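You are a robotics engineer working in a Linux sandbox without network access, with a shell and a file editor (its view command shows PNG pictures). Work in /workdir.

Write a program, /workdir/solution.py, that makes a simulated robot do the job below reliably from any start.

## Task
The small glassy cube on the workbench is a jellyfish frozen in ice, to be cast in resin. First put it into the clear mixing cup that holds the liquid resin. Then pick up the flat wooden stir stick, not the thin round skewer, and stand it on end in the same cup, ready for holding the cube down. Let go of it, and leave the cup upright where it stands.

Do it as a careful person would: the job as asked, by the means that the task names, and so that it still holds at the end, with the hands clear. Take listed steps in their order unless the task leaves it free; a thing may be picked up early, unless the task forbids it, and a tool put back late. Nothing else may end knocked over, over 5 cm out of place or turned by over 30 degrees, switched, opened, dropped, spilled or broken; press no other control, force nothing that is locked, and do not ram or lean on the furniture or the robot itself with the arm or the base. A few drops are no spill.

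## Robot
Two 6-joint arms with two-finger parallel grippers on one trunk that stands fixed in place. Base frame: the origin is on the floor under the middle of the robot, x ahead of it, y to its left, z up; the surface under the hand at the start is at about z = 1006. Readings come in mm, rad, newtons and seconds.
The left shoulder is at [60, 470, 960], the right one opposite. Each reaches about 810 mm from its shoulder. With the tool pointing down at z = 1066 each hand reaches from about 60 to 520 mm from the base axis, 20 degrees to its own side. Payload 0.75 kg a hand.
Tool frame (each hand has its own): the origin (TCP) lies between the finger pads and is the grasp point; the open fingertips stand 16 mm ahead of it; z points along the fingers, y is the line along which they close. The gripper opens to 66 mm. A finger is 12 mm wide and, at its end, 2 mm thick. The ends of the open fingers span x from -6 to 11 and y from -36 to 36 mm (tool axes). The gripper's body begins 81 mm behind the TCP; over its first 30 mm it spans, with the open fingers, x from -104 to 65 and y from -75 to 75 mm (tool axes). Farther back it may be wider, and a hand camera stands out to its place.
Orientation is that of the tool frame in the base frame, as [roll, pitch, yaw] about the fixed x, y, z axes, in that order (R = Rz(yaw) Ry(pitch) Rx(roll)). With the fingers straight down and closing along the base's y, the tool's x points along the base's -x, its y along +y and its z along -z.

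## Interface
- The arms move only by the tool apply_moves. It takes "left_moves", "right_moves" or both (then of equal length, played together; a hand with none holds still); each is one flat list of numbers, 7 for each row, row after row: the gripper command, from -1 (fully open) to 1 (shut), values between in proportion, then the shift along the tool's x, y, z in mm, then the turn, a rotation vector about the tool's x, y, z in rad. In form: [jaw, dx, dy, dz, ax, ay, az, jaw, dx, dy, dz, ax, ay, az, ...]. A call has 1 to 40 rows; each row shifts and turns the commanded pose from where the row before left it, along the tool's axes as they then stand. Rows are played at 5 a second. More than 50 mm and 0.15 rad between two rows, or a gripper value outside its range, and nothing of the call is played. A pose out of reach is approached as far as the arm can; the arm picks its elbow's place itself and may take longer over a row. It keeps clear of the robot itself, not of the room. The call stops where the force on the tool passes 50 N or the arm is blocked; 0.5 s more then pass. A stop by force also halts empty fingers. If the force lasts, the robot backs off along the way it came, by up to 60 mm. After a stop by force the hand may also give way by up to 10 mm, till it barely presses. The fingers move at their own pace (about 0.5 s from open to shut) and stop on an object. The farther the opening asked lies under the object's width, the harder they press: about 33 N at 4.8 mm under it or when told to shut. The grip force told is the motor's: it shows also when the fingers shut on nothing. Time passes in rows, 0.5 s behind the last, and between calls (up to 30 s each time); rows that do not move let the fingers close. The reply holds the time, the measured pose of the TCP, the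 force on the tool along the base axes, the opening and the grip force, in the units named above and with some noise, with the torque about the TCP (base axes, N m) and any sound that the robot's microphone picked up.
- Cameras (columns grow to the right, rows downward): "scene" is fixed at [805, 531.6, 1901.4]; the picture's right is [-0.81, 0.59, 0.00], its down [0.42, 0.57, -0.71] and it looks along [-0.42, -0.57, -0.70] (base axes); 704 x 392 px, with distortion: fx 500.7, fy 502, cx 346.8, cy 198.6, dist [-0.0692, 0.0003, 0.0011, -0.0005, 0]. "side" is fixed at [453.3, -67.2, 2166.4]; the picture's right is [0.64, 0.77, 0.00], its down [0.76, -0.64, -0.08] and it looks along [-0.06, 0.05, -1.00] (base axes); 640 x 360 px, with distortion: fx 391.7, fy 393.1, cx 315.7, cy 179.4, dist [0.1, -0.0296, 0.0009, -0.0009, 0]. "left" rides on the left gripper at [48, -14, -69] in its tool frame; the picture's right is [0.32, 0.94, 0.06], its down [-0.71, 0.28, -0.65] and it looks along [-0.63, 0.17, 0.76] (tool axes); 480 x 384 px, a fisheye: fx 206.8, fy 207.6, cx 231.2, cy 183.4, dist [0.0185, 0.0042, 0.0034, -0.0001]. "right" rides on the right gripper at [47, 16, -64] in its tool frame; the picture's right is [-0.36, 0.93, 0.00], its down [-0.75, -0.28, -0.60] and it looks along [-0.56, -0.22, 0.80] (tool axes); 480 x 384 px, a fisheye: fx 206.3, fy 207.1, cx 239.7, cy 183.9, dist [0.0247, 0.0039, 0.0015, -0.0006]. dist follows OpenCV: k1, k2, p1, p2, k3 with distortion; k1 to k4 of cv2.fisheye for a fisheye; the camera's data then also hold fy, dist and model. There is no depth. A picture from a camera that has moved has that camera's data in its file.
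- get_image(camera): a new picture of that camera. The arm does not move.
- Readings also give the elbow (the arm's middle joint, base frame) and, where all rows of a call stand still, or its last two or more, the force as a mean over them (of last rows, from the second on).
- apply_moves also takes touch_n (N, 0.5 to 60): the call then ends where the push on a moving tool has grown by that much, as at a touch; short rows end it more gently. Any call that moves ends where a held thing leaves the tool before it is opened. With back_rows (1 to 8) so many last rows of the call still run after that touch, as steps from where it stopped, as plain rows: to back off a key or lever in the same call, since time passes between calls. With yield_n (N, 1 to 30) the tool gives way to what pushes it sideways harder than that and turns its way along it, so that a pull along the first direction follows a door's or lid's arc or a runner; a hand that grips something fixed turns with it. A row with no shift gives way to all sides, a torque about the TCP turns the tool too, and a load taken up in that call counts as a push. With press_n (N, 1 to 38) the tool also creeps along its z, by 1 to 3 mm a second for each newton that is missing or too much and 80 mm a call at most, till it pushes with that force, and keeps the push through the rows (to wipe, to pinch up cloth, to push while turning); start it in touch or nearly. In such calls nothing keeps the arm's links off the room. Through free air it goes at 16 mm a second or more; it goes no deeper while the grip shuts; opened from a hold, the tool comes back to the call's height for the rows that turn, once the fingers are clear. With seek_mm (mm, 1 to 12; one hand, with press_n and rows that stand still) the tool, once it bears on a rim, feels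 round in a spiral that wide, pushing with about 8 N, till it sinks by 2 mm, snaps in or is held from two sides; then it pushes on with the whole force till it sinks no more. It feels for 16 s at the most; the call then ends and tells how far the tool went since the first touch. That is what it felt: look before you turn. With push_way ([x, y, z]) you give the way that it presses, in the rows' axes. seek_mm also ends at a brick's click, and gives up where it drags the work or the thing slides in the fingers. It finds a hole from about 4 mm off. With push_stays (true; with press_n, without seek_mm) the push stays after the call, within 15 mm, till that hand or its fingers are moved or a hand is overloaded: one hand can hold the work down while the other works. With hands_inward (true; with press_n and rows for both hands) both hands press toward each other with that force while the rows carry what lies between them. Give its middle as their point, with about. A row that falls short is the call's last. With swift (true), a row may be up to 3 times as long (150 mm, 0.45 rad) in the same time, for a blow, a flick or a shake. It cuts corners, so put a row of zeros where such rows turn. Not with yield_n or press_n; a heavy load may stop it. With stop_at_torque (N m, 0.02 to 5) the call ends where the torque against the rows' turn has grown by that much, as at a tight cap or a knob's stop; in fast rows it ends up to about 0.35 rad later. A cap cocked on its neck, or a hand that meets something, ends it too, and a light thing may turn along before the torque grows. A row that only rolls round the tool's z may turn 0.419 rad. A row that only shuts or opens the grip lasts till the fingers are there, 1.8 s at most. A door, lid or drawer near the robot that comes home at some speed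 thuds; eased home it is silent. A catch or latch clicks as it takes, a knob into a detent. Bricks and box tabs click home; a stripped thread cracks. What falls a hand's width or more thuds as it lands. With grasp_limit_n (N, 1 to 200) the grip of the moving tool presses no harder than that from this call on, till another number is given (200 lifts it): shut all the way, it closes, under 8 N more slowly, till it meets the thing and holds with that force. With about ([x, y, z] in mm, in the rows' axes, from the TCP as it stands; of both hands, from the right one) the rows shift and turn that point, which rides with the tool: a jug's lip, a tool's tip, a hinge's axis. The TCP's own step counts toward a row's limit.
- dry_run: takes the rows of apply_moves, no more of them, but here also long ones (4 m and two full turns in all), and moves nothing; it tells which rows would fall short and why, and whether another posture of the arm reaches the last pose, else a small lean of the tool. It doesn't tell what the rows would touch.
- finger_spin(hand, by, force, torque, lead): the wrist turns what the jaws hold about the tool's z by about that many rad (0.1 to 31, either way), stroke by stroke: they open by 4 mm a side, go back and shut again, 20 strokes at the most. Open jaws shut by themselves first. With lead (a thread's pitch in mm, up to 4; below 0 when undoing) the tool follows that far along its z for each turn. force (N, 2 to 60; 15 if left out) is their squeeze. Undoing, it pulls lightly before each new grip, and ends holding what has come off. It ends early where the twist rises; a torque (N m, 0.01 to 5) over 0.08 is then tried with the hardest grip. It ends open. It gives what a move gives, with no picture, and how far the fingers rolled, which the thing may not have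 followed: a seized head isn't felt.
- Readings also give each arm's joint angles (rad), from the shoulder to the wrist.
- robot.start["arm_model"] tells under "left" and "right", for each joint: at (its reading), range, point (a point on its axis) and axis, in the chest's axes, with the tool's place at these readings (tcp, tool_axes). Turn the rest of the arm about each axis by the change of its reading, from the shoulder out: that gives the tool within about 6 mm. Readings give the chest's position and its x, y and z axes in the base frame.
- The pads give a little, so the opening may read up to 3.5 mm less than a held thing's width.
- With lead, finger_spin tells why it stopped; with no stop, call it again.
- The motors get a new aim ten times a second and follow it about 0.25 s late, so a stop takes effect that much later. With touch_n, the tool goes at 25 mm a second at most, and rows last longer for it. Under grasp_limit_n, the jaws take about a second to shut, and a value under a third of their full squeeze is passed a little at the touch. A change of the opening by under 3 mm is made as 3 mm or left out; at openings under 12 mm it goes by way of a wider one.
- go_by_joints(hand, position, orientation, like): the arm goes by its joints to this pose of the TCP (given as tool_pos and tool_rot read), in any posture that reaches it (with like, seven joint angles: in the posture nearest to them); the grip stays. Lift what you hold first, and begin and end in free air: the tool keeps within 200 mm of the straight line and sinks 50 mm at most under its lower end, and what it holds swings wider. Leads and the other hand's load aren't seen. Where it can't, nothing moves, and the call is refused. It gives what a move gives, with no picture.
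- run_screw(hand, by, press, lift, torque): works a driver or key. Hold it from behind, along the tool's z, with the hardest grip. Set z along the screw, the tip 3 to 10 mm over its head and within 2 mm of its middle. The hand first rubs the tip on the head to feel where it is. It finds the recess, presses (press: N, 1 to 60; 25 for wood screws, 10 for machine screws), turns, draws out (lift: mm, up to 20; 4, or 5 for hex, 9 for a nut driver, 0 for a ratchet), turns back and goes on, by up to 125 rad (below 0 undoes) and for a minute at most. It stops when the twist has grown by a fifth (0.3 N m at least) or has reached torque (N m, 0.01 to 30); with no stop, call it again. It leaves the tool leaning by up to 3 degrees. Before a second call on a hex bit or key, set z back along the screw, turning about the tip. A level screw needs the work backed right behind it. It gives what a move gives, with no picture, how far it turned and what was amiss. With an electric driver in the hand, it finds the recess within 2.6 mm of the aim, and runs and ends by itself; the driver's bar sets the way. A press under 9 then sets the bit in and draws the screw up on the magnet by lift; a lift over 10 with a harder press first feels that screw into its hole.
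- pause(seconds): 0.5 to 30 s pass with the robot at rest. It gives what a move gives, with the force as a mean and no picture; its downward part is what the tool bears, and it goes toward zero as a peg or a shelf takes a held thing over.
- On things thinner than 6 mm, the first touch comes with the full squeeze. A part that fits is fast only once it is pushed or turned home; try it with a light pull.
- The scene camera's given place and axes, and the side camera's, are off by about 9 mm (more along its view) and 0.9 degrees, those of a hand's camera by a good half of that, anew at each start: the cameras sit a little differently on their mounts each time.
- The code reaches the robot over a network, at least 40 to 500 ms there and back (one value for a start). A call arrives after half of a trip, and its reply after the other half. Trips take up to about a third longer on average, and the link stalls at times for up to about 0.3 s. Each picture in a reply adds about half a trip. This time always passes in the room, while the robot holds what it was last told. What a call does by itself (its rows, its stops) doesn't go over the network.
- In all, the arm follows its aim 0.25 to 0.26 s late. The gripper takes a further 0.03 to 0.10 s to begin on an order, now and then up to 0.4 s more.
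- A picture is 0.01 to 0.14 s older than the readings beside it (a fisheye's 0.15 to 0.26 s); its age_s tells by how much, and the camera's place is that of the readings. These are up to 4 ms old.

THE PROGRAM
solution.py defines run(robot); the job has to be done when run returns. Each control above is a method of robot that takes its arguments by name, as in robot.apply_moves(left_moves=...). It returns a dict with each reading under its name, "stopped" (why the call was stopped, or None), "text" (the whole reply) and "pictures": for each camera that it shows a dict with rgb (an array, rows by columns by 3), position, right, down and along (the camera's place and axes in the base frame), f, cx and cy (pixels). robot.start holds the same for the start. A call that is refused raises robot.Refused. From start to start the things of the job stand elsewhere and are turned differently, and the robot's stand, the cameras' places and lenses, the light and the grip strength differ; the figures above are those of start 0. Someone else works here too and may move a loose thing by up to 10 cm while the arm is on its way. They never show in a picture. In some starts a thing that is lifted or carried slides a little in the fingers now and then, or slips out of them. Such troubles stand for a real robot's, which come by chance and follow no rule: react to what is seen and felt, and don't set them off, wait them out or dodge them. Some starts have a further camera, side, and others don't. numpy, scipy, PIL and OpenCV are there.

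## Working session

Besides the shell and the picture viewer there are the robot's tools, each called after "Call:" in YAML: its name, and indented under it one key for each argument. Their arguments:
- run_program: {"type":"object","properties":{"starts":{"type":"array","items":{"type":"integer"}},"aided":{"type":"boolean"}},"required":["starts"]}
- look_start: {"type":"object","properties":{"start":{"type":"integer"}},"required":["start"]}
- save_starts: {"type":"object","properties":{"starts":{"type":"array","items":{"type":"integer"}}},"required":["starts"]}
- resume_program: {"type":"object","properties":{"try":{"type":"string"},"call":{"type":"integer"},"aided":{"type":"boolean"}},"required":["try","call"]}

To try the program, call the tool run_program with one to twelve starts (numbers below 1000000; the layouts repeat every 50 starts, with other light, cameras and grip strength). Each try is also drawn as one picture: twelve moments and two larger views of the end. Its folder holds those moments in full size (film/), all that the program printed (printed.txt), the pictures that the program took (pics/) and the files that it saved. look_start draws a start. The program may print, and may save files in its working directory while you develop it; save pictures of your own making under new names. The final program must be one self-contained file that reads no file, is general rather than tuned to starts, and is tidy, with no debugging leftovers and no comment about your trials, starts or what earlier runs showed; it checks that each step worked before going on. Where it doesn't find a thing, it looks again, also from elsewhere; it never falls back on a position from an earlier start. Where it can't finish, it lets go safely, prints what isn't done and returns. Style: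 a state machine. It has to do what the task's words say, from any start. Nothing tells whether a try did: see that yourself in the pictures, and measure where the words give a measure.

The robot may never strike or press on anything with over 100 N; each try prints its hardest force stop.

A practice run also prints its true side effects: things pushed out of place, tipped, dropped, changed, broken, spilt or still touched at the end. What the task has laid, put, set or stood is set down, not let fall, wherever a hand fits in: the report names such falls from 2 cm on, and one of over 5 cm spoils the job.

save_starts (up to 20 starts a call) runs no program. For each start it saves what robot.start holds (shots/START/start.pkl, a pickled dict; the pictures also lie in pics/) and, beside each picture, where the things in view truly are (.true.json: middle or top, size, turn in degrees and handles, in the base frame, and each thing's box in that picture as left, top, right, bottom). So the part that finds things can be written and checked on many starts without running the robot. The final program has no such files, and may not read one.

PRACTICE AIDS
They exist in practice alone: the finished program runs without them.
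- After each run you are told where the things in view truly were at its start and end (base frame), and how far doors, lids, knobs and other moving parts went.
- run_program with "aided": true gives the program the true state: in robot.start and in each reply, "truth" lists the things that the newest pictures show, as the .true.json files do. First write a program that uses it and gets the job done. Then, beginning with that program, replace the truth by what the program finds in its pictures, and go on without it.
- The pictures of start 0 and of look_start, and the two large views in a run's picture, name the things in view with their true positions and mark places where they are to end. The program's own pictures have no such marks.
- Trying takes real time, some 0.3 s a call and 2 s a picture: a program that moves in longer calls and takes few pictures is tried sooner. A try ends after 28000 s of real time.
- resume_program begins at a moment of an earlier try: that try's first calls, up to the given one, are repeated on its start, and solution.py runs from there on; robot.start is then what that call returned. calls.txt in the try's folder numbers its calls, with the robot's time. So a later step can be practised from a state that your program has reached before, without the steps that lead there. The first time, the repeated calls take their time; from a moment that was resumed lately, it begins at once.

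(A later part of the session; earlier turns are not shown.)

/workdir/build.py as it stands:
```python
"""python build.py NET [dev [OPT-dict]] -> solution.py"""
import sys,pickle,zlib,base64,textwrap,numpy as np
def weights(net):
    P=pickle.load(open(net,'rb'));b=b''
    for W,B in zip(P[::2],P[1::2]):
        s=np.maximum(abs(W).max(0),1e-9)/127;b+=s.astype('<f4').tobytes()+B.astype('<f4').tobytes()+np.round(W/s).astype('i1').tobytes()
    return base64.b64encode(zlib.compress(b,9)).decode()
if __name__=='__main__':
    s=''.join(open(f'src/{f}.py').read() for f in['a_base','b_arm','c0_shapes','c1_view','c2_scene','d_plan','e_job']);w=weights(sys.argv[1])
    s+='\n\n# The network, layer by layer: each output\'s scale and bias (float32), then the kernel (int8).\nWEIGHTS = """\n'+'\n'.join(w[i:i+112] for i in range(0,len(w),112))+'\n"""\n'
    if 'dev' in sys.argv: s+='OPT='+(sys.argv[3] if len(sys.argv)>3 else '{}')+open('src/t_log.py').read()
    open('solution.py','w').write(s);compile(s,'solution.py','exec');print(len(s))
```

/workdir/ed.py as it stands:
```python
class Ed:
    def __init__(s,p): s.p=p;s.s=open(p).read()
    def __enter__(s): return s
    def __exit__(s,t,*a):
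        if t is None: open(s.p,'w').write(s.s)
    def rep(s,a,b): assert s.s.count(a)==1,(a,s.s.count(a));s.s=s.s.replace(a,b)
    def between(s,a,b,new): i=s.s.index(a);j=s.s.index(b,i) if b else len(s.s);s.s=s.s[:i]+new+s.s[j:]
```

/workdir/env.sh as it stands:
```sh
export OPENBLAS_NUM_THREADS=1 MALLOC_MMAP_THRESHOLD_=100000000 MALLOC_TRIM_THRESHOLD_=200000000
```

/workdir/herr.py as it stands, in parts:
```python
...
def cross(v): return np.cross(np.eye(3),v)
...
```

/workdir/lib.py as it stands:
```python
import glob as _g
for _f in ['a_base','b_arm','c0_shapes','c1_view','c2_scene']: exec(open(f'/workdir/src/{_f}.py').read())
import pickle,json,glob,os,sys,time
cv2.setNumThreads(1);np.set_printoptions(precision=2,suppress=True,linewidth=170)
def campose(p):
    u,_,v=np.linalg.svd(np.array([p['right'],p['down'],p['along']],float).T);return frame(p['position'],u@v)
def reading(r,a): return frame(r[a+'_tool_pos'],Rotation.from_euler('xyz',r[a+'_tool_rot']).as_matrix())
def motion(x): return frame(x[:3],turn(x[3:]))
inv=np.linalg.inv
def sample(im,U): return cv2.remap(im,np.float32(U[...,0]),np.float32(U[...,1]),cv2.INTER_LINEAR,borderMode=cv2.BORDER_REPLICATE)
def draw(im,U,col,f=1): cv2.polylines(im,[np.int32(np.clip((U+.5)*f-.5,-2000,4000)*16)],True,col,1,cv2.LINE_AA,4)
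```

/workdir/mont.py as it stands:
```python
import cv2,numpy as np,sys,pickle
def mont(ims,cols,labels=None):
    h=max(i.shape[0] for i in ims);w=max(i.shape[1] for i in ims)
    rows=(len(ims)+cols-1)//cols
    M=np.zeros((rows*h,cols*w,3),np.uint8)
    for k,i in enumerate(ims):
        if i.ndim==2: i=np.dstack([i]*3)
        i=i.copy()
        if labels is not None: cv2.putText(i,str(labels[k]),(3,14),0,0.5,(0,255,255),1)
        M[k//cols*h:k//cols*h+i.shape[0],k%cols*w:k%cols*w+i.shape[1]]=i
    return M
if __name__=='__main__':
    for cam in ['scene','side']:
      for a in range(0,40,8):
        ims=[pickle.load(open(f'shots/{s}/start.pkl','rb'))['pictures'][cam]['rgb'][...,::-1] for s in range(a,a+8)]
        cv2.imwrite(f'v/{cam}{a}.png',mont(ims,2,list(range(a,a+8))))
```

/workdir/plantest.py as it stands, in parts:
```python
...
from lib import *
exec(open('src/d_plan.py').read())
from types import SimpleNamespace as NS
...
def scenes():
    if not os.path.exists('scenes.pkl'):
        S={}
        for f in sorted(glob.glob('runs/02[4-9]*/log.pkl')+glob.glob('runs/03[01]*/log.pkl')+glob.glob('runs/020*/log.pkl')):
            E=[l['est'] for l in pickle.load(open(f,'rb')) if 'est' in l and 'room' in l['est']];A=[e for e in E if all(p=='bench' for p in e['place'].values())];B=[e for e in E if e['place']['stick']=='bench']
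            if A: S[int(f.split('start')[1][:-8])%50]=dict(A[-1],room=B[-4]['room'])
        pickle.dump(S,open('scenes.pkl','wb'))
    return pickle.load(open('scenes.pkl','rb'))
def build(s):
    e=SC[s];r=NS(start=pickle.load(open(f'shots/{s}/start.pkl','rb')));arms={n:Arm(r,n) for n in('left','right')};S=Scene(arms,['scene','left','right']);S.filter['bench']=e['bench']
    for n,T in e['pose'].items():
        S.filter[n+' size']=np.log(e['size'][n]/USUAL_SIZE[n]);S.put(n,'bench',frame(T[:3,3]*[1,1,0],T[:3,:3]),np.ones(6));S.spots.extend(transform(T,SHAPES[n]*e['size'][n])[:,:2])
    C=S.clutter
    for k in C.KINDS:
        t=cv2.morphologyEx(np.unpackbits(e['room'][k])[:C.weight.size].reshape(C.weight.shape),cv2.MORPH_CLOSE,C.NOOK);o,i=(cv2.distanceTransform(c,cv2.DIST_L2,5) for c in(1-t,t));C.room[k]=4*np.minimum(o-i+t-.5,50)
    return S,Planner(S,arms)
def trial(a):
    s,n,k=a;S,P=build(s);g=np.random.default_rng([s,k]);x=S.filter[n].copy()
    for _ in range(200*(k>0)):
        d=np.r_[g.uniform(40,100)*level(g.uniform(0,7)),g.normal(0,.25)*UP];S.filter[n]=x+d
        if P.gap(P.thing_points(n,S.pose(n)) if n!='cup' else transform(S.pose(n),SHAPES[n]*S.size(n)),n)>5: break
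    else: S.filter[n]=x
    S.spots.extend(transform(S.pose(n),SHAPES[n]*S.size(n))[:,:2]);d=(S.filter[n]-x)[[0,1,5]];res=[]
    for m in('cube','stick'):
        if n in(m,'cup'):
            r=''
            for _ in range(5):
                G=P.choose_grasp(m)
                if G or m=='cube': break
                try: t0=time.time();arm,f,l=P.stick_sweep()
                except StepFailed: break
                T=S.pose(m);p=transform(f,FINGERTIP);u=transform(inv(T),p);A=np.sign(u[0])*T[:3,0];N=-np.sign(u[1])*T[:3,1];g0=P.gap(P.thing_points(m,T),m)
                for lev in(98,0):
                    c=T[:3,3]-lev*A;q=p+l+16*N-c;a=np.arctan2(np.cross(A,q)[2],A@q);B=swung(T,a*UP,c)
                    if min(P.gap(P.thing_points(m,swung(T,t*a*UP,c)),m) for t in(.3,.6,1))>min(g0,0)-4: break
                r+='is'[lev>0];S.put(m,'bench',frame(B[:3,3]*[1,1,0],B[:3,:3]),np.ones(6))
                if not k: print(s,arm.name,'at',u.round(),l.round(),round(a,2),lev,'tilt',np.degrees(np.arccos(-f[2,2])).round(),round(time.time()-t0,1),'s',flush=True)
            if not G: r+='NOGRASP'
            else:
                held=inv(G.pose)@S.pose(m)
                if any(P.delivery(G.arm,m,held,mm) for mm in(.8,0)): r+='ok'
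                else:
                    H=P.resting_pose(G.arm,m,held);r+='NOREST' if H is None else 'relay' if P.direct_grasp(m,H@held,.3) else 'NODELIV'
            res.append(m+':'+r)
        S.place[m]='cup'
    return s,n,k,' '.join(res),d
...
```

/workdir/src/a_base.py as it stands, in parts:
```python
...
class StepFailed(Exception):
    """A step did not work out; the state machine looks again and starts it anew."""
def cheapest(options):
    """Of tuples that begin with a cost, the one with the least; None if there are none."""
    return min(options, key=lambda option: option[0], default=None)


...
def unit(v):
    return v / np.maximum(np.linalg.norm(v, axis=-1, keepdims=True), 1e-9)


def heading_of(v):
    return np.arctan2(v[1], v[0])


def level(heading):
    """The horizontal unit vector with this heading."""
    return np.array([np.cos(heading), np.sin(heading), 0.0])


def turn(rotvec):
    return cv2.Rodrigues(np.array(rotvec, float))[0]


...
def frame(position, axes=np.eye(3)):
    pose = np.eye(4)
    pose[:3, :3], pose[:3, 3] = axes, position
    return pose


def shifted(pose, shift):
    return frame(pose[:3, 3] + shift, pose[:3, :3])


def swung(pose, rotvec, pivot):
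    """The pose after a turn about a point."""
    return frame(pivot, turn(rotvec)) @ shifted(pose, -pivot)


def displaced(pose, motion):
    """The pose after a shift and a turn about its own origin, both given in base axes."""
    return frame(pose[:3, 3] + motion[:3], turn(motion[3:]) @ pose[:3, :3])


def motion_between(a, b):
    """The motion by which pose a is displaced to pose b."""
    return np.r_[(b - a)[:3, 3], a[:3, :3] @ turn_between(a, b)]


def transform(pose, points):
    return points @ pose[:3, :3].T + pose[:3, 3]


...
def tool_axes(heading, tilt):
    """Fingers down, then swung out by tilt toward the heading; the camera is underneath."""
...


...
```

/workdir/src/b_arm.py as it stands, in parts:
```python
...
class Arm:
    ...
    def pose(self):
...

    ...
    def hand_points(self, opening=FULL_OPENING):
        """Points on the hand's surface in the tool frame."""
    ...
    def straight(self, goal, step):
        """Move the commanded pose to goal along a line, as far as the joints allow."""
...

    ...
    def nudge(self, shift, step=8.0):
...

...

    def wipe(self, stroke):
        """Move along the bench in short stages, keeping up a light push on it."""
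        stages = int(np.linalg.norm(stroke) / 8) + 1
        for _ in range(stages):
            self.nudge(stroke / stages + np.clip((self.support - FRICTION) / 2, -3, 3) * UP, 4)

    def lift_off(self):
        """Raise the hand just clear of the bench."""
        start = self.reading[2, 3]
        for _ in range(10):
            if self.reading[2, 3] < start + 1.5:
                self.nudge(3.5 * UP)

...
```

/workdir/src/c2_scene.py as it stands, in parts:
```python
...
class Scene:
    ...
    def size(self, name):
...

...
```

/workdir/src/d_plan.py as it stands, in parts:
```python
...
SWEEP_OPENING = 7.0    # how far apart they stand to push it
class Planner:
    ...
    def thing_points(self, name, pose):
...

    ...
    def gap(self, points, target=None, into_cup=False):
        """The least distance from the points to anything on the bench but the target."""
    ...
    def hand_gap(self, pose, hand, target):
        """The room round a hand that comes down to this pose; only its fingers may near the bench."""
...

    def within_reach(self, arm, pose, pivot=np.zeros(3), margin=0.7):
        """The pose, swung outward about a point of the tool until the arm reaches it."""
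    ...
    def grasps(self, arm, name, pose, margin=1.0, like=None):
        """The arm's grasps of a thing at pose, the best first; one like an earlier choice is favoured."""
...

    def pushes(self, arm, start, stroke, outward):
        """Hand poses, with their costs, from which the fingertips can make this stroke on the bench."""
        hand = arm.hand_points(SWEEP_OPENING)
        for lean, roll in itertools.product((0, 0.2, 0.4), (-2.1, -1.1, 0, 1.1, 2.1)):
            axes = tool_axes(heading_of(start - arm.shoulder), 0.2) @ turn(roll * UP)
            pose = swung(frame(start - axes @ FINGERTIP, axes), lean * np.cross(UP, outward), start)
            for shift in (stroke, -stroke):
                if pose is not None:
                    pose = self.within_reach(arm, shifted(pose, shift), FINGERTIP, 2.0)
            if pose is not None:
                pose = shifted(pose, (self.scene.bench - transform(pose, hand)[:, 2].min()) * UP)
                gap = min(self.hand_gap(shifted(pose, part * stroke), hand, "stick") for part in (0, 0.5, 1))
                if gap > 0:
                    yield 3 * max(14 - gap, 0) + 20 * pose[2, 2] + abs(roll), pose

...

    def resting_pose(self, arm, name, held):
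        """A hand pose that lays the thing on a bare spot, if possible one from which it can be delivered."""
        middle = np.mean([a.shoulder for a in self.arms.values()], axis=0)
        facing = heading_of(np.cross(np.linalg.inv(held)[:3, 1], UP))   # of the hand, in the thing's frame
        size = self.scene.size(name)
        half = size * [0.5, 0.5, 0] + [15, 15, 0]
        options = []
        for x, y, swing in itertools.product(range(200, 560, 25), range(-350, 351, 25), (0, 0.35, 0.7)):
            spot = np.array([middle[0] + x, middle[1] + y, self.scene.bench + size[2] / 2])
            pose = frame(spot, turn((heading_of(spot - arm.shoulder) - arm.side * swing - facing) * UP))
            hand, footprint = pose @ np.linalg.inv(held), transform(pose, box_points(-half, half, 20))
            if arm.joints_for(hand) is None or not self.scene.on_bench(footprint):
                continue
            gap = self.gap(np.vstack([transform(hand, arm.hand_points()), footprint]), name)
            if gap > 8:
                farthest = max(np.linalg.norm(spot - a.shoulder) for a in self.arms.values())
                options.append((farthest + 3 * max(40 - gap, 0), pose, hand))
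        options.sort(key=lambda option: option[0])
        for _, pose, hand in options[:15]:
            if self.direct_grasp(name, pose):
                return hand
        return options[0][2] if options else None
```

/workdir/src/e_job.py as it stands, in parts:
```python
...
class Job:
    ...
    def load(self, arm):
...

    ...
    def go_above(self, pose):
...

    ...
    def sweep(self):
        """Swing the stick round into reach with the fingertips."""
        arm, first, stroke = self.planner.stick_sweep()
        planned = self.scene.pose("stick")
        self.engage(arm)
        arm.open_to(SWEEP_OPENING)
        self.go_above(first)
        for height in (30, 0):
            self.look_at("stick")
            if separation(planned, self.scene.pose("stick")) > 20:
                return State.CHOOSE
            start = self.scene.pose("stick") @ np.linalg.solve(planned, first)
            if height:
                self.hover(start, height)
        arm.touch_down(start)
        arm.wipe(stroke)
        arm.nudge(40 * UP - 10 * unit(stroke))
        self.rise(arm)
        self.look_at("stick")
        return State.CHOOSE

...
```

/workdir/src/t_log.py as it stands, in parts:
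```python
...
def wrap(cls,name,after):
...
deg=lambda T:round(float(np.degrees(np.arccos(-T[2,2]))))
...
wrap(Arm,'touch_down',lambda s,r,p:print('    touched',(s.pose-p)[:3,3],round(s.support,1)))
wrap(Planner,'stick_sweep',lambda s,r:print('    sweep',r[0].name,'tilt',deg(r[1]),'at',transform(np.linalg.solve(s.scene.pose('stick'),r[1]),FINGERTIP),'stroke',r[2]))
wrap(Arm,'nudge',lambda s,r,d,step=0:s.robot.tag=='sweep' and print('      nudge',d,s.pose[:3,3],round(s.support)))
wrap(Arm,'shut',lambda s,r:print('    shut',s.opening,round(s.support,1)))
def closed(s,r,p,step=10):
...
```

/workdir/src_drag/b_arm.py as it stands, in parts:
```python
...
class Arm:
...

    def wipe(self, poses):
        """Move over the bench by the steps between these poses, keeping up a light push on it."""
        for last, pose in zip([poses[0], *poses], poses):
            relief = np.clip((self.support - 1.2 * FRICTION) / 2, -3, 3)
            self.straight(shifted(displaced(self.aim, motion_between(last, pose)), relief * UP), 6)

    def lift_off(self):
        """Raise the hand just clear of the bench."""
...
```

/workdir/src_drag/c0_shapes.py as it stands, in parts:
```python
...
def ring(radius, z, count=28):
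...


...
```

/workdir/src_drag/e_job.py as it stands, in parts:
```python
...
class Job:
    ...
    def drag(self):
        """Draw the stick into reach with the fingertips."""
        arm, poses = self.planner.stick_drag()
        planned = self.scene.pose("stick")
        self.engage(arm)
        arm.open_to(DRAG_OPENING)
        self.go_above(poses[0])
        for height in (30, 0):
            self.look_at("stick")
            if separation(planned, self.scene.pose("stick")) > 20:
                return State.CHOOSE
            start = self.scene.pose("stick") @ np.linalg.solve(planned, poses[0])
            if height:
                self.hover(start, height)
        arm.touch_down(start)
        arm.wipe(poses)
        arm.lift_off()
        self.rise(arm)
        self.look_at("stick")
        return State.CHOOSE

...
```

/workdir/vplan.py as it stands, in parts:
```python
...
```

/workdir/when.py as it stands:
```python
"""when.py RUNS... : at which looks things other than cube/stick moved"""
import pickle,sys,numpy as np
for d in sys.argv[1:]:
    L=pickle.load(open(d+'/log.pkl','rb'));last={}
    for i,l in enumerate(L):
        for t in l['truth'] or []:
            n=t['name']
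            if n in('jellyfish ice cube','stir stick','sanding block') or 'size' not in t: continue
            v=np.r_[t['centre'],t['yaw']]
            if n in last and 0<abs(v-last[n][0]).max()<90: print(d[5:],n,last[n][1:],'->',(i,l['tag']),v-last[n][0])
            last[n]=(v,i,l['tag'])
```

```bash
cd /workdir && . ./env.sh && cat > /tmp/o.py <<'EOF'
import plantest as pt
from plantest import *
pt.SC=scenes()
for s in(30,32,34):
    S,P=build(s);S.place['cube']='cup';pose,(length,width,_)=S.pose('stick'),S.size('stick');arm=min(S.arms.values(),key=lambda a:np.linalg.norm(a.shoulder-pose[:3,3]));print(s,arm.shoulder,S.bench)
    for end,sense,angle in itertools.product((-1,1),(-1,1),(.3,.45,.6)):
        along,swing=end*level(heading_of(pose[:,0])),sense*angle*UP;pivot=pose[:3,3]-.45*length*along
        gaps=[P.gap(P.thing_points('stick',swung(pose,p*swing,pivot)),'stick') for p in np.linspace(0,1,7)];meets=min(gaps)<min(gaps[0],5)-2
        if meets: pivot=pose[:3,3]
        after=swung(pose,swing,pivot);G=[P.grasps(arm,'stick',after,m) for m in(2.5,1,.3)]
        spot,push=pose[:3,3]+.4*length*along,sense*np.cross(UP,along);stroke=turn(swing)@(spot-pivot)+pivot-spot+8*push
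        E=[e for e,_ in P.pushes(arm,spot-(width/2+13)*push,stroke,along)]
        print('  ',along[1].round(),'out' if push[0]>0 else 'in ',angle,meets,[round(g[0].cost) if g else None for g in G],E and round(min(E)))
EOF
PYTHONPATH=. python /tmp/o.py
```

```text
Traceback (most recent call last):
  File "/tmp/o.py", line 1, in <module>
    import plantest as pt
  File "/workdir/plantest.py", line 2, in <module>
    from lib import *
  File "/workdir/lib.py", line 2, in <module>
    for _f in ['a_base','b_arm','c0_shapes','c1_view','c2_scene']: exec(open(f'/workdir/src/{_f}.py').read())
                                                                   ~~~~^^^^^^^^^^^^^^^^^^^^^^^^^^^^^^^^^^^^^^
  File "<string>", line 16, in <module>
ModuleNotFoundError: No module named 'cv2'
```

```bash
cd /workdir && . ./env.sh && python - < /tmp/o.py
```

```text
30 [  60.  -470.1  960.2] 1022.5307485959461
   -1.0 in  0.3 True [None, None, None] []
   -1.0 in  0.45 True [34, 7, 7] []
   -1.0 in  0.6 True [12, 12, 12] []
   -1.0 out 0.3 True [7, 7, 7] 19
   -1.0 out 0.45 True [6, 6, 6] []
   -1.0 out 0.6 True [6, 6, 6] []
   1.0 out 0.3 False [None, None, None] 16
   1.0 out 0.45 True [34, 7, 7] -6
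   1.0 out 0.6 True [12, 12, 12] 9
   1.0 in  0.3 True [7, 7, 7] 3
   1.0 in  0.45 True [6, 6, 6] 3
   1.0 in  0.6 True [6, 6, 6] 3
32 [ 60.  470.  960.2] 1013.4082050140197
   -1.0 in  0.3 True [None, None, None] []
   -1.0 in  0.45 True [None, None, None] []
   -1.0 in  0.6 True [None, None, None] []
   -1.0 out 0.3 True [89, 45, 45] []
   -1.0 out 0.45 True [16, 16, 16] []
   -1.0 out 0.6 True [29, 29, 29] []
   1.0 out 0.3 True [None, None, None] 3
   1.0 out 0.45 True [None, None, None] 16
   1.0 out 0.6 True [None, None, None] 23
   1.0 in  0.3 True [89, 45, 45] 18
   1.0 in  0.45 True [16, 16, 16] 18
   1.0 in  0.6 True [29, 29, 29] 20
34 [  59.8 -470.1  960.2] 981.9485598630986
   -1.0 in  0.3 True [9, 7, 7] -17
   -1.0 in  0.45 True [7, 7, 7] -17
   -1.0 in  0.6 True [7, 7, 7] -16
   -1.0 out 0.3 False [None, None, None] -16
   -1.0 out 0.45 False [None, 36, 36] -15
   -1.0 out 0.6 False [56, 43, 43] -15
   1.0 out 0.3 False [None, None, None] []
   1.0 out 0.45 True [7, 7, 7] []
   1.0 out 0.6 True [7, 7, 7] []
   1.0 in  0.3 True [15, 7, 7] []
   1.0 in  0.45 True [11, 11, 11] []
   1.0 in  0.6 True [19, 19, 19] []
```

```bash
cd /workdir && . ./env.sh && cat > /tmp/e4.py <<'EOF'
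from ed import Ed
with Ed('src/d_plan.py') as e:
    e.between('    def pushes(self','    def resting_pose','''    def pushes(self, arm, spot, outward, motions):
        """Hand poses, with their cost, that take the fingertips from a spot through these motions."""
        hand = arm.hand_points(SWEEP_OPENING)
        for lean, roll in itertools.product((0, 0.2, 0.4), np.arange(-2.4, 2.5, 0.4)):
            axes = tool_axes(heading_of(spot - arm.shoulder), 0.2) @ turn(roll * UP)
            pose = swung(frame(spot - axes @ FINGERTIP, axes), lean * np.cross(UP, outward), spot)
            for motion in (motions[-1], np.linalg.inv(motions[-1])):
                if pose is not None:
                    pose = self.within_reach(arm, motion @ pose, FINGERTIP, 1.5)
            if pose is not None:
                poses = motions @ shifted(pose, (self.scene.bench - transform(pose, hand)[:, 2].min()) * UP)
                gap = min(self.hand_gap(poses[i], hand, "stick") for i in (0, len(poses) // 2, -1))
                if gap > 0:
                    yield 3 * max(14 - gap, 0) + 20 * pose[2, 2] + abs(roll), poses

    def stick_sweep(self):
        """An arm, and its poses as the fingertips swing the stick round into reach."""
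        pose, (length, width, _) = self.scene.pose("stick"), self.scene.size("stick")
        options = []
        for arm, end, sense, angle in itertools.product(self.arms.values(), (-1, 1), (-1, 1),
                                                        (0.35, 0.45, 0.6)):
            along, swing = end * level(heading_of(pose[:, 0])), sense * angle * UP
            # Pushed at one end, the stick turns about the other, or else about what it meets.
            pivot = pose[:3, 3] - 0.45 * length * along
            gaps = [self.gap(self.thing_points("stick", swung(pose, part * swing, pivot)), "stick")
                    for part in np.linspace(0, 1, 7)]
            meets = min(gaps) < min(gaps[0], 5) - 2
            if meets:
                pivot = pose[:3, 3]
            after = swung(pose, swing, pivot)
            if grasps := self.grasps(arm, "stick", after, 2.0):
                outlook = grasps[0].cost
            else:
                outlook = np.linalg.norm(transform(after, ring(length, 0, 2)) - arm.shoulder, axis=1).min()
            push = sense * np.cross(UP, along)
            spot = pose[:3, 3] + (length / 2 - 15) * along - (width / 2 + 13) * push
            parts = np.linspace(0, 1, int(angle * np.linalg.norm(spot - pivot) / 8) + 2)
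            motions = [np.eye(4), *(swung(frame(6 * push), part * swing, pivot) for part in parts)]
            for effort, poses in self.pushes(arm, spot, along, motions):
                options.append((outlook + effort + 30 * angle + 40 * meets, arm, poses))
        if not options:
            raise StepFailed("no hand reaches the stick")
        return cheapest(options)[1:]

''')
with Ed('src/b_arm.py') as e:
    e.between('    def wipe(self','    def lift_off','''    def wipe(self, poses):
        """Move along the bench by the steps between these poses, keeping up a light push on it."""
        for last, pose in zip([poses[0], *poses], poses):
            relief = np.clip((self.support - 0.8 * FRICTION) / 2, -3, 3)
            self.straight(shifted(displaced(self.aim, motion_between(last, pose)), relief * UP), 4)

''')
with Ed('src/e_job.py') as e:
    e.rep('arm, first, stroke = self.planner.stick_sweep()','arm, poses = self.planner.stick_sweep()')
    e.rep('self.go_above(first)','self.go_above(poses[0])')
    e.rep('np.linalg.solve(planned, first)','np.linalg.solve(planned, poses[0])')
    e.rep('arm.wipe(stroke)','arm.wipe(poses)')
    e.rep('arm.nudge(40 * UP - 10 * unit(stroke))','arm.nudge((poses[-2] - poses[-1])[:3, 3])\n        arm.nudge(40 * UP)')
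with Ed('src/t_log.py') as e:
    e.between("wrap(Planner,'stick_sweep'","wrap(Arm,'shut'",'''wrap(Planner,'stick_sweep',lambda s,r:print('    sweep',r[0].name,'tilt',deg(r[1][0]),'at',transform(np.linalg.solve(s.scene.pose('stick'),r[1][0]),FINGERTIP),'by',motion_between(r[1][0],r[1][-1])*[1,1,1,57,57,57]))
wrap(Arm,'straight',lambda s,r,d,step=0:s.robot.tag=='sweep' and print('      at',transform(s.pose,FINGERTIP),round(57*heading_of(s.pose[:,1])),round(s.support)))
''')
with Ed('plantest.py') as e:
    e.rep("arm,f,l=P.stick_sweep()","arm,W=P.stick_sweep();f=W[0];l=transform(W[-1],FINGERTIP)-transform(f,FINGERTIP)")
EOF
python - < /tmp/e4.py && awk 'length>110 {print FILENAME":"FNR":"$0}' src/[a-e]*.py; time python plantest.py 0; time python plantest.py 4 stick
```

```text
30 right at [-89.  24.   2.] [37. -2.  0.] 0.15 98 tilt 28.0 2.0 s
30 right at [ 89. -24.   1.] [-37.  -4.   0.] 0.15 98 tilt 27.0 1.9 s
32 left at [ 88. -24.   3.] [-46.  -1.   0.] 0.41 0 tilt 37.0 1.9 s
34 right at [-89. -24.   1.] [-37.  -4.   0.] -0.31 0 tilt 22.0 1.9 s
('cup', 'cube:ok stick:iok') 2 [(32, 0, 0, 0), (34, 0, 0, 0)]
('cup', 'cube:ok stick:ok') 36 
('cup', 'cube:ok stick:ssok') 1 [(30, 0, 0, 0)]
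('stick', 'stick:NOGRASP') 14 [(3, 4, 36, -34), (10, 2, 43, 71), (19, 1, 18, 73), (19, 2, 19, 49), (19, 3, 22, 54), (21, 4, 68, 24), (24, 1, 29, 50), (30, 1, 68, 55), (30, 2, 68, 50)]
('stick', 'stick:iNOGRASP') 1 [(18, 3, 33, 91)]
('stick', 'stick:iok') 1 [(27, 2, 22, 61)]
('stick', 'stick:ok') 115 
('stick', 'stick:sNOGRASP') 2 [(0, 4, 8, 91), (19, 4, -1, 63)]
('stick', 'stick:siok') 1 [(32, 4, -42, -65)]
('stick', 'stick:sok') 15 
('stick', 'stick:ssNOGRASP') 3 [(21, 1, 77, 41), (30, 3, 38, 27), (34, 4, 48, 1)]
('stick', 'stick:ssok') 3 [(8, 4, 29, 93), (32, 2, -1, -97), (38, 3, 53, 48)]
('stick', 'stick:sssNOGRASP') 1 [(4, 3, 62, 55)]
real	0m37.297s
user	1m11.464s
sys	0m0.089s

real	1m33.315s
user	3m3.503s
sys	0m0.098s
```

```bash
cd /workdir && . ./env.sh && cat > /tmp/e5.py <<'EOF'
from ed import Ed
with Ed('src/d_plan.py') as e:
    e.between('    def stick_sweep(self','    def resting_pose','''    def swing_cost(self, arm, way):
        """How much the stick brushes along these poses, and how hard it is to grip at the last."""
        gaps = [self.gap(self.thing_points("stick", pose), "stick") for pose in way]
        brushing = 3 * max(min(gaps[0], 5) - min(gaps), 0)
        if grasps := self.grasps(arm, "stick", way[-1], 2.0):
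            return brushing + grasps[0].cost
        wrists = transform(way[-1], ring(self.scene.size("stick")[0], 0, 2))
        return brushing + np.linalg.norm(wrists - arm.shoulder, axis=1).min()

    def stick_sweep(self):
        """An arm, and its poses as the fingertips swing the stick round into reach."""
        pose, (length, width, _) = self.scene.pose("stick"), self.scene.size("stick")
        middle, options = pose[:3, 3], []
        for end, sense, angle in itertools.product((-1, 1), (-1, 1), (0.35, 0.45, 0.6)):
            along = end * level(heading_of(pose[:, 0]))
            push = sense * np.cross(UP, along)
            spot = middle + (length / 2 - 15) * along - (width / 2 + 13) * push
            # Pushed at one end, the stick turns about the other, unless something holds its middle.
            held = self.gap(middle + np.outer([1, 1.5], width * push), "stick") < 0
            pivot = middle if held else middle - 0.45 * length * along
            parts = np.linspace(0, sense * angle, int(angle * np.linalg.norm(spot - pivot) / 8) + 2)
            turns = np.array([swung(np.eye(4), part * UP, pivot) for part in parts])
            for arm in self.arms.values():
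                cost = self.swing_cost(arm, turns @ pose) + 30 * angle + 20 * held
                options += [(cost + effort, arm, poses) for effort, poses
                            in self.pushes(arm, spot, along, [np.eye(4), *turns @ frame(6 * push)])]
        if not options:
            raise StepFailed("no hand reaches the stick")
        return cheapest(options)[1:]

''')
EOF
python - < /tmp/e5.py && awk 'length>110 {print FILENAME":"FNR":"$0}' src/[a-e]*.py; python plantest.py 0; python vplan.py "[(s,'stick',k) for s,k in [(3,4),(10,2),(19,1),(19,2),(19,3),(21,4),(24,1),(30,1),(30,2),(0,4),(18,3),(34,4)]]"
```

```text
30 right at [ 89. -24.   1.] [-37.   2.   0.] 0.32 0 tilt 27.0 1.8 s
32 left at [ 88. -24.   3.] [-46.  -1.   0.] 0.41 0 tilt 37.0 1.8 s
34 right at [-89. -24.   1.] [-37.  -4.   0.] -0.31 0 tilt 22.0 1.8 s
('cup', 'cube:ok stick:iok') 3 [(30, 0, 0, 0), (32, 0, 0, 0), (34, 0, 0, 0)]
('cup', 'cube:ok stick:ok') 36 
```

View /workdir/v/a.png

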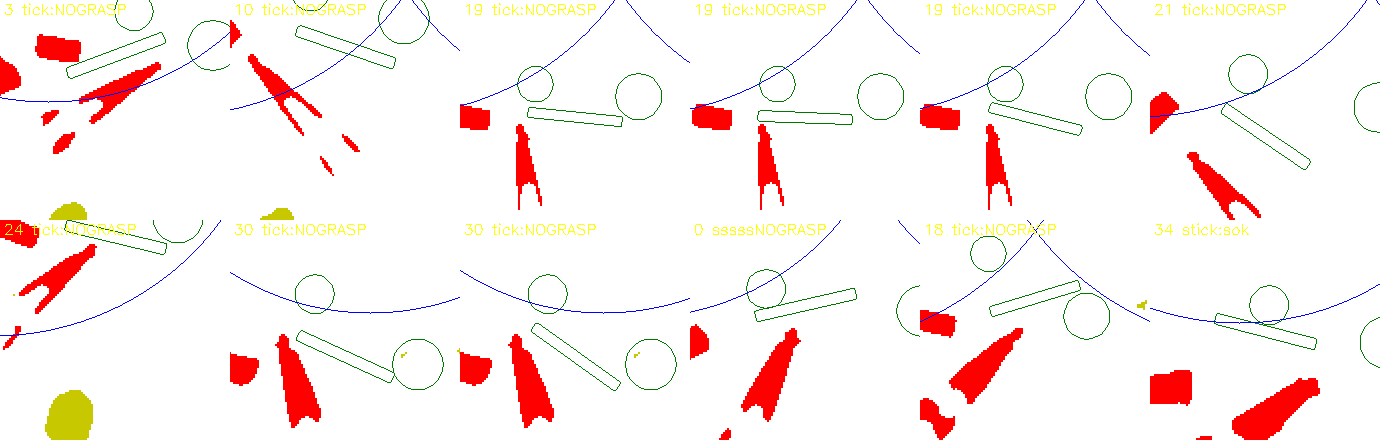

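```bash
cd /workdir && . ./env.sh && python build.py nets/r3.pkl dev "dict(noside=.3)"; python - <<'EOF'
import pickle
L=pickle.load(open('runs/038_start534/log.pkl','rb'))
for i in (57,60,63,66,69,72,75,78):
    print(i,L[i]['tag'],[(t['centre'],t['yaw'],t['tilt'],t['foot_top_z']) for t in L[i]['truth'] if t['name']=='stir stick'])
EOF
sed -n '/^APPROACH 154/,/^CARRY/p' runs/038_start534/out.txt | cut -c1-190
```

```text
342084
57 grip [([619.0, -412.0, 988.0], -99.0, 0, [986.0, 990.0])]
60 withdraw [([625.0, -414.0, 988.0], -102.0, 0, [986.0, 990.0])]
63 approach [([625.0, -414.0, 988.0], -102.0, 0, [986.0, 990.0])]
66 approach [([625.0, -414.0, 988.0], -102.0, 0, [986.0, 990.0])]
69 approach [([625.0, -414.0, 988.0], -102.0, 0, [986.0, 990.0])]
72 grip [([625.0, -414.0, 988.0], -102.0, 0, [986.0, 990.0])]
75 lift [([652.0, -426.0, 1177.0], -116.0, 18, [1168.0, 1187.0])]
78 carry [([426.0, -253.0, 1250.0], 28.0, 83, [1146.0, 1355.0])]
APPROACH 154 t 183.1 cpu 22.2
    look 160 63 cup:+988[ 0.3 -5.  -2.1] stick:+538[  7.7   2.4 -10.8] tin:+989[ 1.1 -5.3 -3.2]
    grasp ('right', 14, 'tilt', 34, array([ 619.7, -488.5, 1002.7]), 'changed', 17.4, 'tip', array([ -93.3,  -14.4, -141.9]), 'skew', -12.6)
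    look 165 66 cup:+988[ 0.3 -4.8 -1.8] stick:+439[ 5.1  2.3 -8.1] tin:+989[ 1.3 -5.8 -3.1]
    grasp ('right', 15, 'tilt', 34, array([ 615.8, -488.2, 1002.9]), 'changed', 5.5, 'tip', array([-45.9,  -1.2, -67. ]), 'skew', -2.5)
    look 171 69 cup:+987[ 0.6 -5.1 -1.9] stick:+539[ 3.1 -1.6 -6.2] tin:+88.[ 0.7 -5.8 -3. ]
    grasp ('right', 17, 'tilt', 34, array([ 613.9, -492.6, 1002.8]), 'changed', 5.0, 'tip', array([-18. ,  -0.6, -17.6]), 'skew', 0.1)
GRIP 171 t 201.8 cpu 24.3
    touched [-0.1 -0.2  1.1] 5.9
    look 189 72 cup:+987[ 0.1 -4.4 -1.5] stick:+539[ 2.5 -2.9 -4. ] tin:+88.[ 0.5 -6.2 -2.7]
    grasp ('right', 19, 'tilt', 30, array([ 613.5, -492.5, 1003.3]), 'changed', 8.6, 'tip', array([-1.5, -0.6, -0.2]), 'skew', -1.5)
    shut 22.0 0.5
LIFT 194 t 227.1 cpu 25.1
    sidestep [ 4.9 -1.   0. ] [ 0.   0.  -2.3] gap 7.8 15.8
    look 203 75 cup:+988[ 0.2 -4.6 -1.6] stick:+319[-0.2 -4.3 -2.5] held[-48.8   0.7  59.9] pitch -38 tin:+979[ 0.9 -5.3 -2.7]
    delivery (13, [67, 62, 58, 58, 58, 58], 'off', 562)
CARRY 203 t 236.2 cpu 25.9
```

Call:
run_program:
  starts: [484,584,634,684,630,632]
  aided: true

```text
start 484: the program ran to its end; ended at 334 s after 299 calls; force stops 0; side effects: none; picture: runs/039_start484/film.png
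truly, at the start (base frame, mm): jellyfish ice cube middle [455.0, -66.0, 1006.0], turned 44.0 degrees; mixing cup middle [645.0, -174.0, 1052.0], turned 21.0 degrees; stir stick middle [629.0, -413.0, 988.0], turned -85.0 degrees; stick tin middle [572.0, -406.0, 1044.0], turned -81.0 degrees; measuring beaker middle [586.0, 548.0, 1023.0], turned -42.0 degrees; ice cube mould middle [635.0, 437.0, 1014.0], turned -27.0 degrees
truly, at the end (base frame, mm): jellyfish ice cube middle [656.0, -170.0, 1062.0], turned 25.0 degrees; mixing cup middle [645.0, -174.0, 1052.0], turned 21.0 degrees; stir stick middle [616.0, -187.0, 1090.0], turned -160.0 degrees; stick tin middle [558.0, -406.0, 1044.0], turned -80.0 degrees
truly, parts that move: kitchen scale tare button slides from 0 (shut) to 2 (open) mm: -0 at the start, -0 to -0 on the way, -0 at the end; curing box drawer slides from 0 (shut) to 131 (open) mm: 0 at the start, 0 to 0 on the way, 0 at the end
GRIP failed: the stick is not in the fingers
Done: put the cube into the cup
Done: stand the stir stick in the cup

start 584: the program ran to its end; ended at 234 s after 199 calls; force stops 0; side effects: none; picture: runs/039_start584/film.png
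truly, at the start (base frame, mm): jellyfish ice cube middle [455.0, -66.0, 1006.0], turned 44.0 degrees; mixing cup middle [645.0, -174.0, 1052.0], turned 21.0 degrees; stir stick middle [629.0, -413.0, 988.0], turned -85.0 degrees; stick tin middle [572.0, -406.0, 1044.0], turned -81.0 degrees; measuring beaker middle [586.0, 548.0, 1023.0], turned -42.0 degrees; ice cube mould middle [635.0, 437.0, 1014.0], turned -27.0 degrees
truly, at the end (base frame, mm): jellyfish ice cube middle [655.0, -168.0, 1061.0], turned -19.0 degrees; mixing cup middle [645.0, -174.0, 1052.0], turned 21.0 degrees; stir stick middle [611.0, -186.0, 1092.0], turned -161.0 degrees; stick tin middle [563.0, -406.0, 1044.0], turned -80.0 degrees
truly, parts that move: kitchen scale tare button slides from 0 (shut) to 2 (open) mm: -0 at the start, -0 to -0 on the way, -0 at the end; curing box drawer slides from 0 (shut) to 131 (open) mm: 0 at the start, 0 to 0 on the way, 0 at the end
Done: put the cube into the cup
Done: stand the stir stick in the cup

start 634: the program ran to its end; ended at 746 s after 506 calls; force stops 0; side effects: none; picture: runs/039_start634/film.png
truly, at the start (base frame, mm): jellyfish ice cube middle [455.0, -66.0, 1006.0], turned 44.0 degrees; mixing cup middle [645.0, -174.0, 1052.0], turned 21.0 degrees; stir stick middle [629.0, -413.0, 988.0], turned -85.0 degrees; stick tin middle [572.0, -406.0, 1044.0], turned -81.0 degrees; measuring beaker middle [586.0, 548.0, 1023.0], turned -42.0 degrees; ice cube mould middle [635.0, 437.0, 1014.0], turned -27.0 degrees
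truly, at the end (base frame, mm): jellyfish ice cube middle [659.0, -171.0, 1061.0], turned -80.0 degrees; mixing cup middle [645.0, -174.0, 1052.0], turned 21.0 degrees; stir stick middle [614.0, -181.0, 1089.0], turned -125.0 degrees; stick tin middle [565.0, -406.0, 1044.0], turned -80.0 degrees
truly, parts that move: kitchen scale tare button slides from 0 (shut) to 2 (open) mm: -0 at the start, -0 to -0 on the way, -0 at the end; curing box drawer slides from 0 (shut) to 131 (open) mm: 0 at the start, 0 to 0 on the way, 0 at the end
Done: put the cube into the cup
Done: stand the stir stick in the cup

start 684: the program ran to its end; ended at 274 s after 251 calls; force stops 0; side effects: none; picture: runs/039_start684/film.png
truly, at the start (base frame, mm): jellyfish ice cube middle [455.0, -66.0, 1006.0], turned 44.0 degrees; mixing cup middle [645.0, -174.0, 1052.0], turned 21.0 degrees; stir stick middle [629.0, -413.0, 988.0], turned -85.0 degrees; stick tin middle [572.0, -406.0, 1044.0], turned -81.0 degrees; measuring beaker middle [586.0, 548.0, 1023.0], turned -42.0 degrees; ice cube mould middle [635.0, 437.0, 1014.0], turned -27.0 degrees
truly, at the end (base frame, mm): jellyfish ice cube middle [657.0, -168.0, 1061.0], turned 25.0 degrees; mixing cup middle [645.0, -174.0, 1052.0], turned 21.0 degrees; stir stick middle [616.0, -187.0, 1089.0], turned -150.0 degrees; stick tin middle [562.0, -406.0, 1044.0], turned -80.0 degrees
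truly, parts that move: kitchen scale tare button slides from 0 (shut) to 2 (open) mm: -0 at the start, -0 to -0 on the way, -0 at the end; curing box drawer slides from 0 (shut) to 131 (open) mm: 0 at the start, 0 to 0 on the way, 0 at the end
Done: put the cube into the cup
Done: stand the stir stick in the cup

start 630: the program ran to its end; ended at 227 s after 205 calls; force stops 0; side effects: none; picture: runs/039_start630/film.png
truly, at the start (base frame, mm): jellyfish ice cube middle [558.0, -275.0, 1042.0], turned 96.0 degrees; mixing cup middle [687.0, -372.0, 1088.0], turned -86.0 degrees; stir stick middle [600.0, -572.0, 1024.0], turned -93.0 degrees; stick tin middle [544.0, -578.0, 1080.0], turned -55.0 degrees; measuring beaker middle [642.0, 402.0, 1060.0], turned -87.0 degrees; blue dye bottle cap middle [671.0, -277.0, 1135.0], turned -50.0 degrees; blue dye bottle middle [671.0, -277.0, 1081.0], turned -50.0 degrees
truly, at the end (base frame, mm): jellyfish ice cube middle [701.0, -368.0, 1097.0], turned -73.0 degrees; mixing cup middle [687.0, -372.0, 1088.0], turned -86.0 degrees; stir stick middle [657.0, -382.0, 1127.0], turned 20.0 degrees; stick tin middle [540.0, -579.0, 1080.0], turned -55.0 degrees; blue dye bottle cap middle [671.0, -277.0, 1135.0], turned -50.0 degrees; measuring beaker middle [642.0, 402.0, 1060.0], turned -87.0 degrees
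truly, parts that move: kitchen scale tare button slides from 0 (shut) to 2 (open) mm: -0 at the start, -0 to -0 on the way, -0 at the end
Done: put the cube into the cup
Done: stand the stir stick in the cup

start 632: the program ran to its end; ended at 247 s after 208 calls; force stops 0; side effects: none; picture: runs/039_start632/film.png
truly, at the start (base frame, mm): jellyfish ice cube middle [457.0, 578.0, 1031.0], turned 179.0 degrees; mixing cup middle [689.0, 417.0, 1077.0], turned -142.0 degrees; stir stick middle [653.0, 194.0, 1013.0], turned -89.0 degrees; vent valve middle [681.0, -418.0, 1184.0], turned to 0.0 degrees (shut 0.0, open 90.0); pump valve middle [698.0, -501.0, 1184.0], turned to 0.0 degrees (shut 0.0, open 90.0)
truly, at the end (base frame, mm): jellyfish ice cube middle [709.0, 421.0, 1086.0], turned -177.0 degrees; mixing cup middle [695.0, 421.0, 1077.0], turned -140.0 degrees; stir stick middle [663.0, 420.0, 1114.0], turned 8.0 degrees; vent valve middle [681.0, -418.0, 1184.0], turned to 0.0 degrees (shut 0.0, open 90.0); stick tin middle [599.0, 195.0, 1068.0], turned -133.0 degrees
truly, parts that move: vent valve turns from 0 (shut) to 90 (open) degrees: 0 at the start, 0 to 0 on the way, 0 at the end; pump valve turns from 0 (shut) to 90 (open) degrees: 0 at the start, 0 to 0 on the way, 0 at the end; kitchen scale tare button slides from 0 (shut) to 2 (open) mm: -0 at the start, -0 to -0 on the way, -0 at the end
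Done: put the cube into the cup
Done: stand the stir stick in the cup
```

```bash
cd /workdir && . ./env.sh; python when.py runs/039*; python vsweep.py runs/039*; for s in 484 634 684; do echo == $s; grep -E "^[A-Z]{4,}" runs/039_start$s/out.txt | awk '{printf "%s:%s ", $1,$2}' | cut -c100-; done; sed -n '/^GRIP 1[0-9][0-9]/,/^RECOVER/p' runs/039_start484/out.txt | head -14 | cut -c1-170;  sed -n '/^SWEEP/,/^CHOOSE/p' runs/039_start632/out.txt | tail -16 | cut -c1-170
```

```text
039_start484 stick tin (42, 'sweep') -> (43, 'sweep') [-12.   0.   0.   1.]
039_start484 stick tin (72, 'sweep') -> (73, 'sweep') [-1.  0.  0.  0.]
039_start484 stick tin (87, 'grip') -> (88, 'lift') [-1.  0.  0.  0.]
039_start584 stick tin (42, 'sweep') -> (43, 'sweep') [-9.  0.  0.  1.]
039_start630 stick tin (42, 'sweep') -> (43, 'sweep') [-4. -1.  0.  0.]
039_start632 mixing cup (39, 'sweep') -> (40, 'sweep') [5. 3. 0. 1.]
039_start632 mixing cup (42, 'sweep') -> (43, 'sweep') [1. 1. 0. 1.]
039_start632 stick tin (42, 'sweep') -> (43, 'sweep') [ -2. -15.   0.   8.]
039_start632 stick tin (57, 'grip') -> (58, 'lift') [-1.  0.  0.  0.]
039_start634 stick tin (42, 'sweep') -> (43, 'sweep') [-7.  0.  0.  1.]
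039_start684 stick tin (55, 'sweep') -> (56, 'sweep') [-10.   0.   0.   1.]
== 484
OSE:68 SWEEP:77 CHOOSE:108 APPROACH:108 GRIP:124 GRIP:failed: RECOVER:146 SURVEY:148 WITHDRAW:148 CHOOSE:154 SWEEP:163 CHOOSE:191 APPROACH:191 GRIP:208 LIFT:232 CARRY:243 INSERT:256 RETREAT:278 WATCH:281 CHOOSE:299 WITHDRAW:299 
== 634
OSE:66 SWEEP:75 CHOOSE:108 APPROACH:108 GRIP:126 LIFT:147 CARRY:158 INSERT:169 RETREAT:191 WATCH:194 CHOOSE:506 WITHDRAW:506 
== 684
OSE:80 SWEEP:91 CHOOSE:133 APPROACH:133 GRIP:154 LIFT:176 CARRY:188 INSERT:202 RETREAT:225 WATCH:228 CHOOSE:251 WITHDRAW:251 
GRIP 124 t 138.8 cpu 21.3
    touched [-1.2 -0.4  2.2] -6.1
    look 141 57 cup:+987[-0.8 -2.1 -1.2] stick:+539[-1.8 -3.1 -0.8] tin:+789[-1.1 -3.6 -1.4]
    grasp ('right', 48, 'tilt', 30, array([ 606.6, -489.2, 1003.9]), 'changed', 5.1, 'tip', array([ 3. ,  0.7, -4.4]), 'skew', -1.3)
    shut 0.0 -4.3
GRIP failed: the stick is not in the fingers
RECOVER 146 t 159.1 cpu 22.1
      at [ 673.2  283.7 1008.4] -34 11
      at [ 673.1  283.7 1008.4] -34 0
    touched [ 1.9  0.5 -0.6] -0.3
      at [ 673.1  283.7 1008.3] -34 11
      at [ 672.   284.2 1008.1] -34 10
      at [ 665.1  286.7 1008.3] -30 8
      at [ 658.6  288.5 1008.4] -25 8
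      at [ 651.4  289.1 1008.7] -20 8
      at [ 645.4  289.4 1008.6] -16 8
      at [ 638.9  289.  1008.8] -12 8
      at [ 633.3  288.4 1008.8] -8 8
      at [ 631.9  288.3 1009.1] -8 -2
      at [ 632.4  285.3 1047.7] -8 -4
      at [ 636.1  281.9 1171.9] -6 -6
    look 108 45 cup:+94.[-5.3 -1.1 -6.5] stick:MM+738[-4.5  0.8 -5.6] tin:MM+989[-3.7  0.9 -6.2]
CHOOSE 108 t 124.6 cpu 15.6
```

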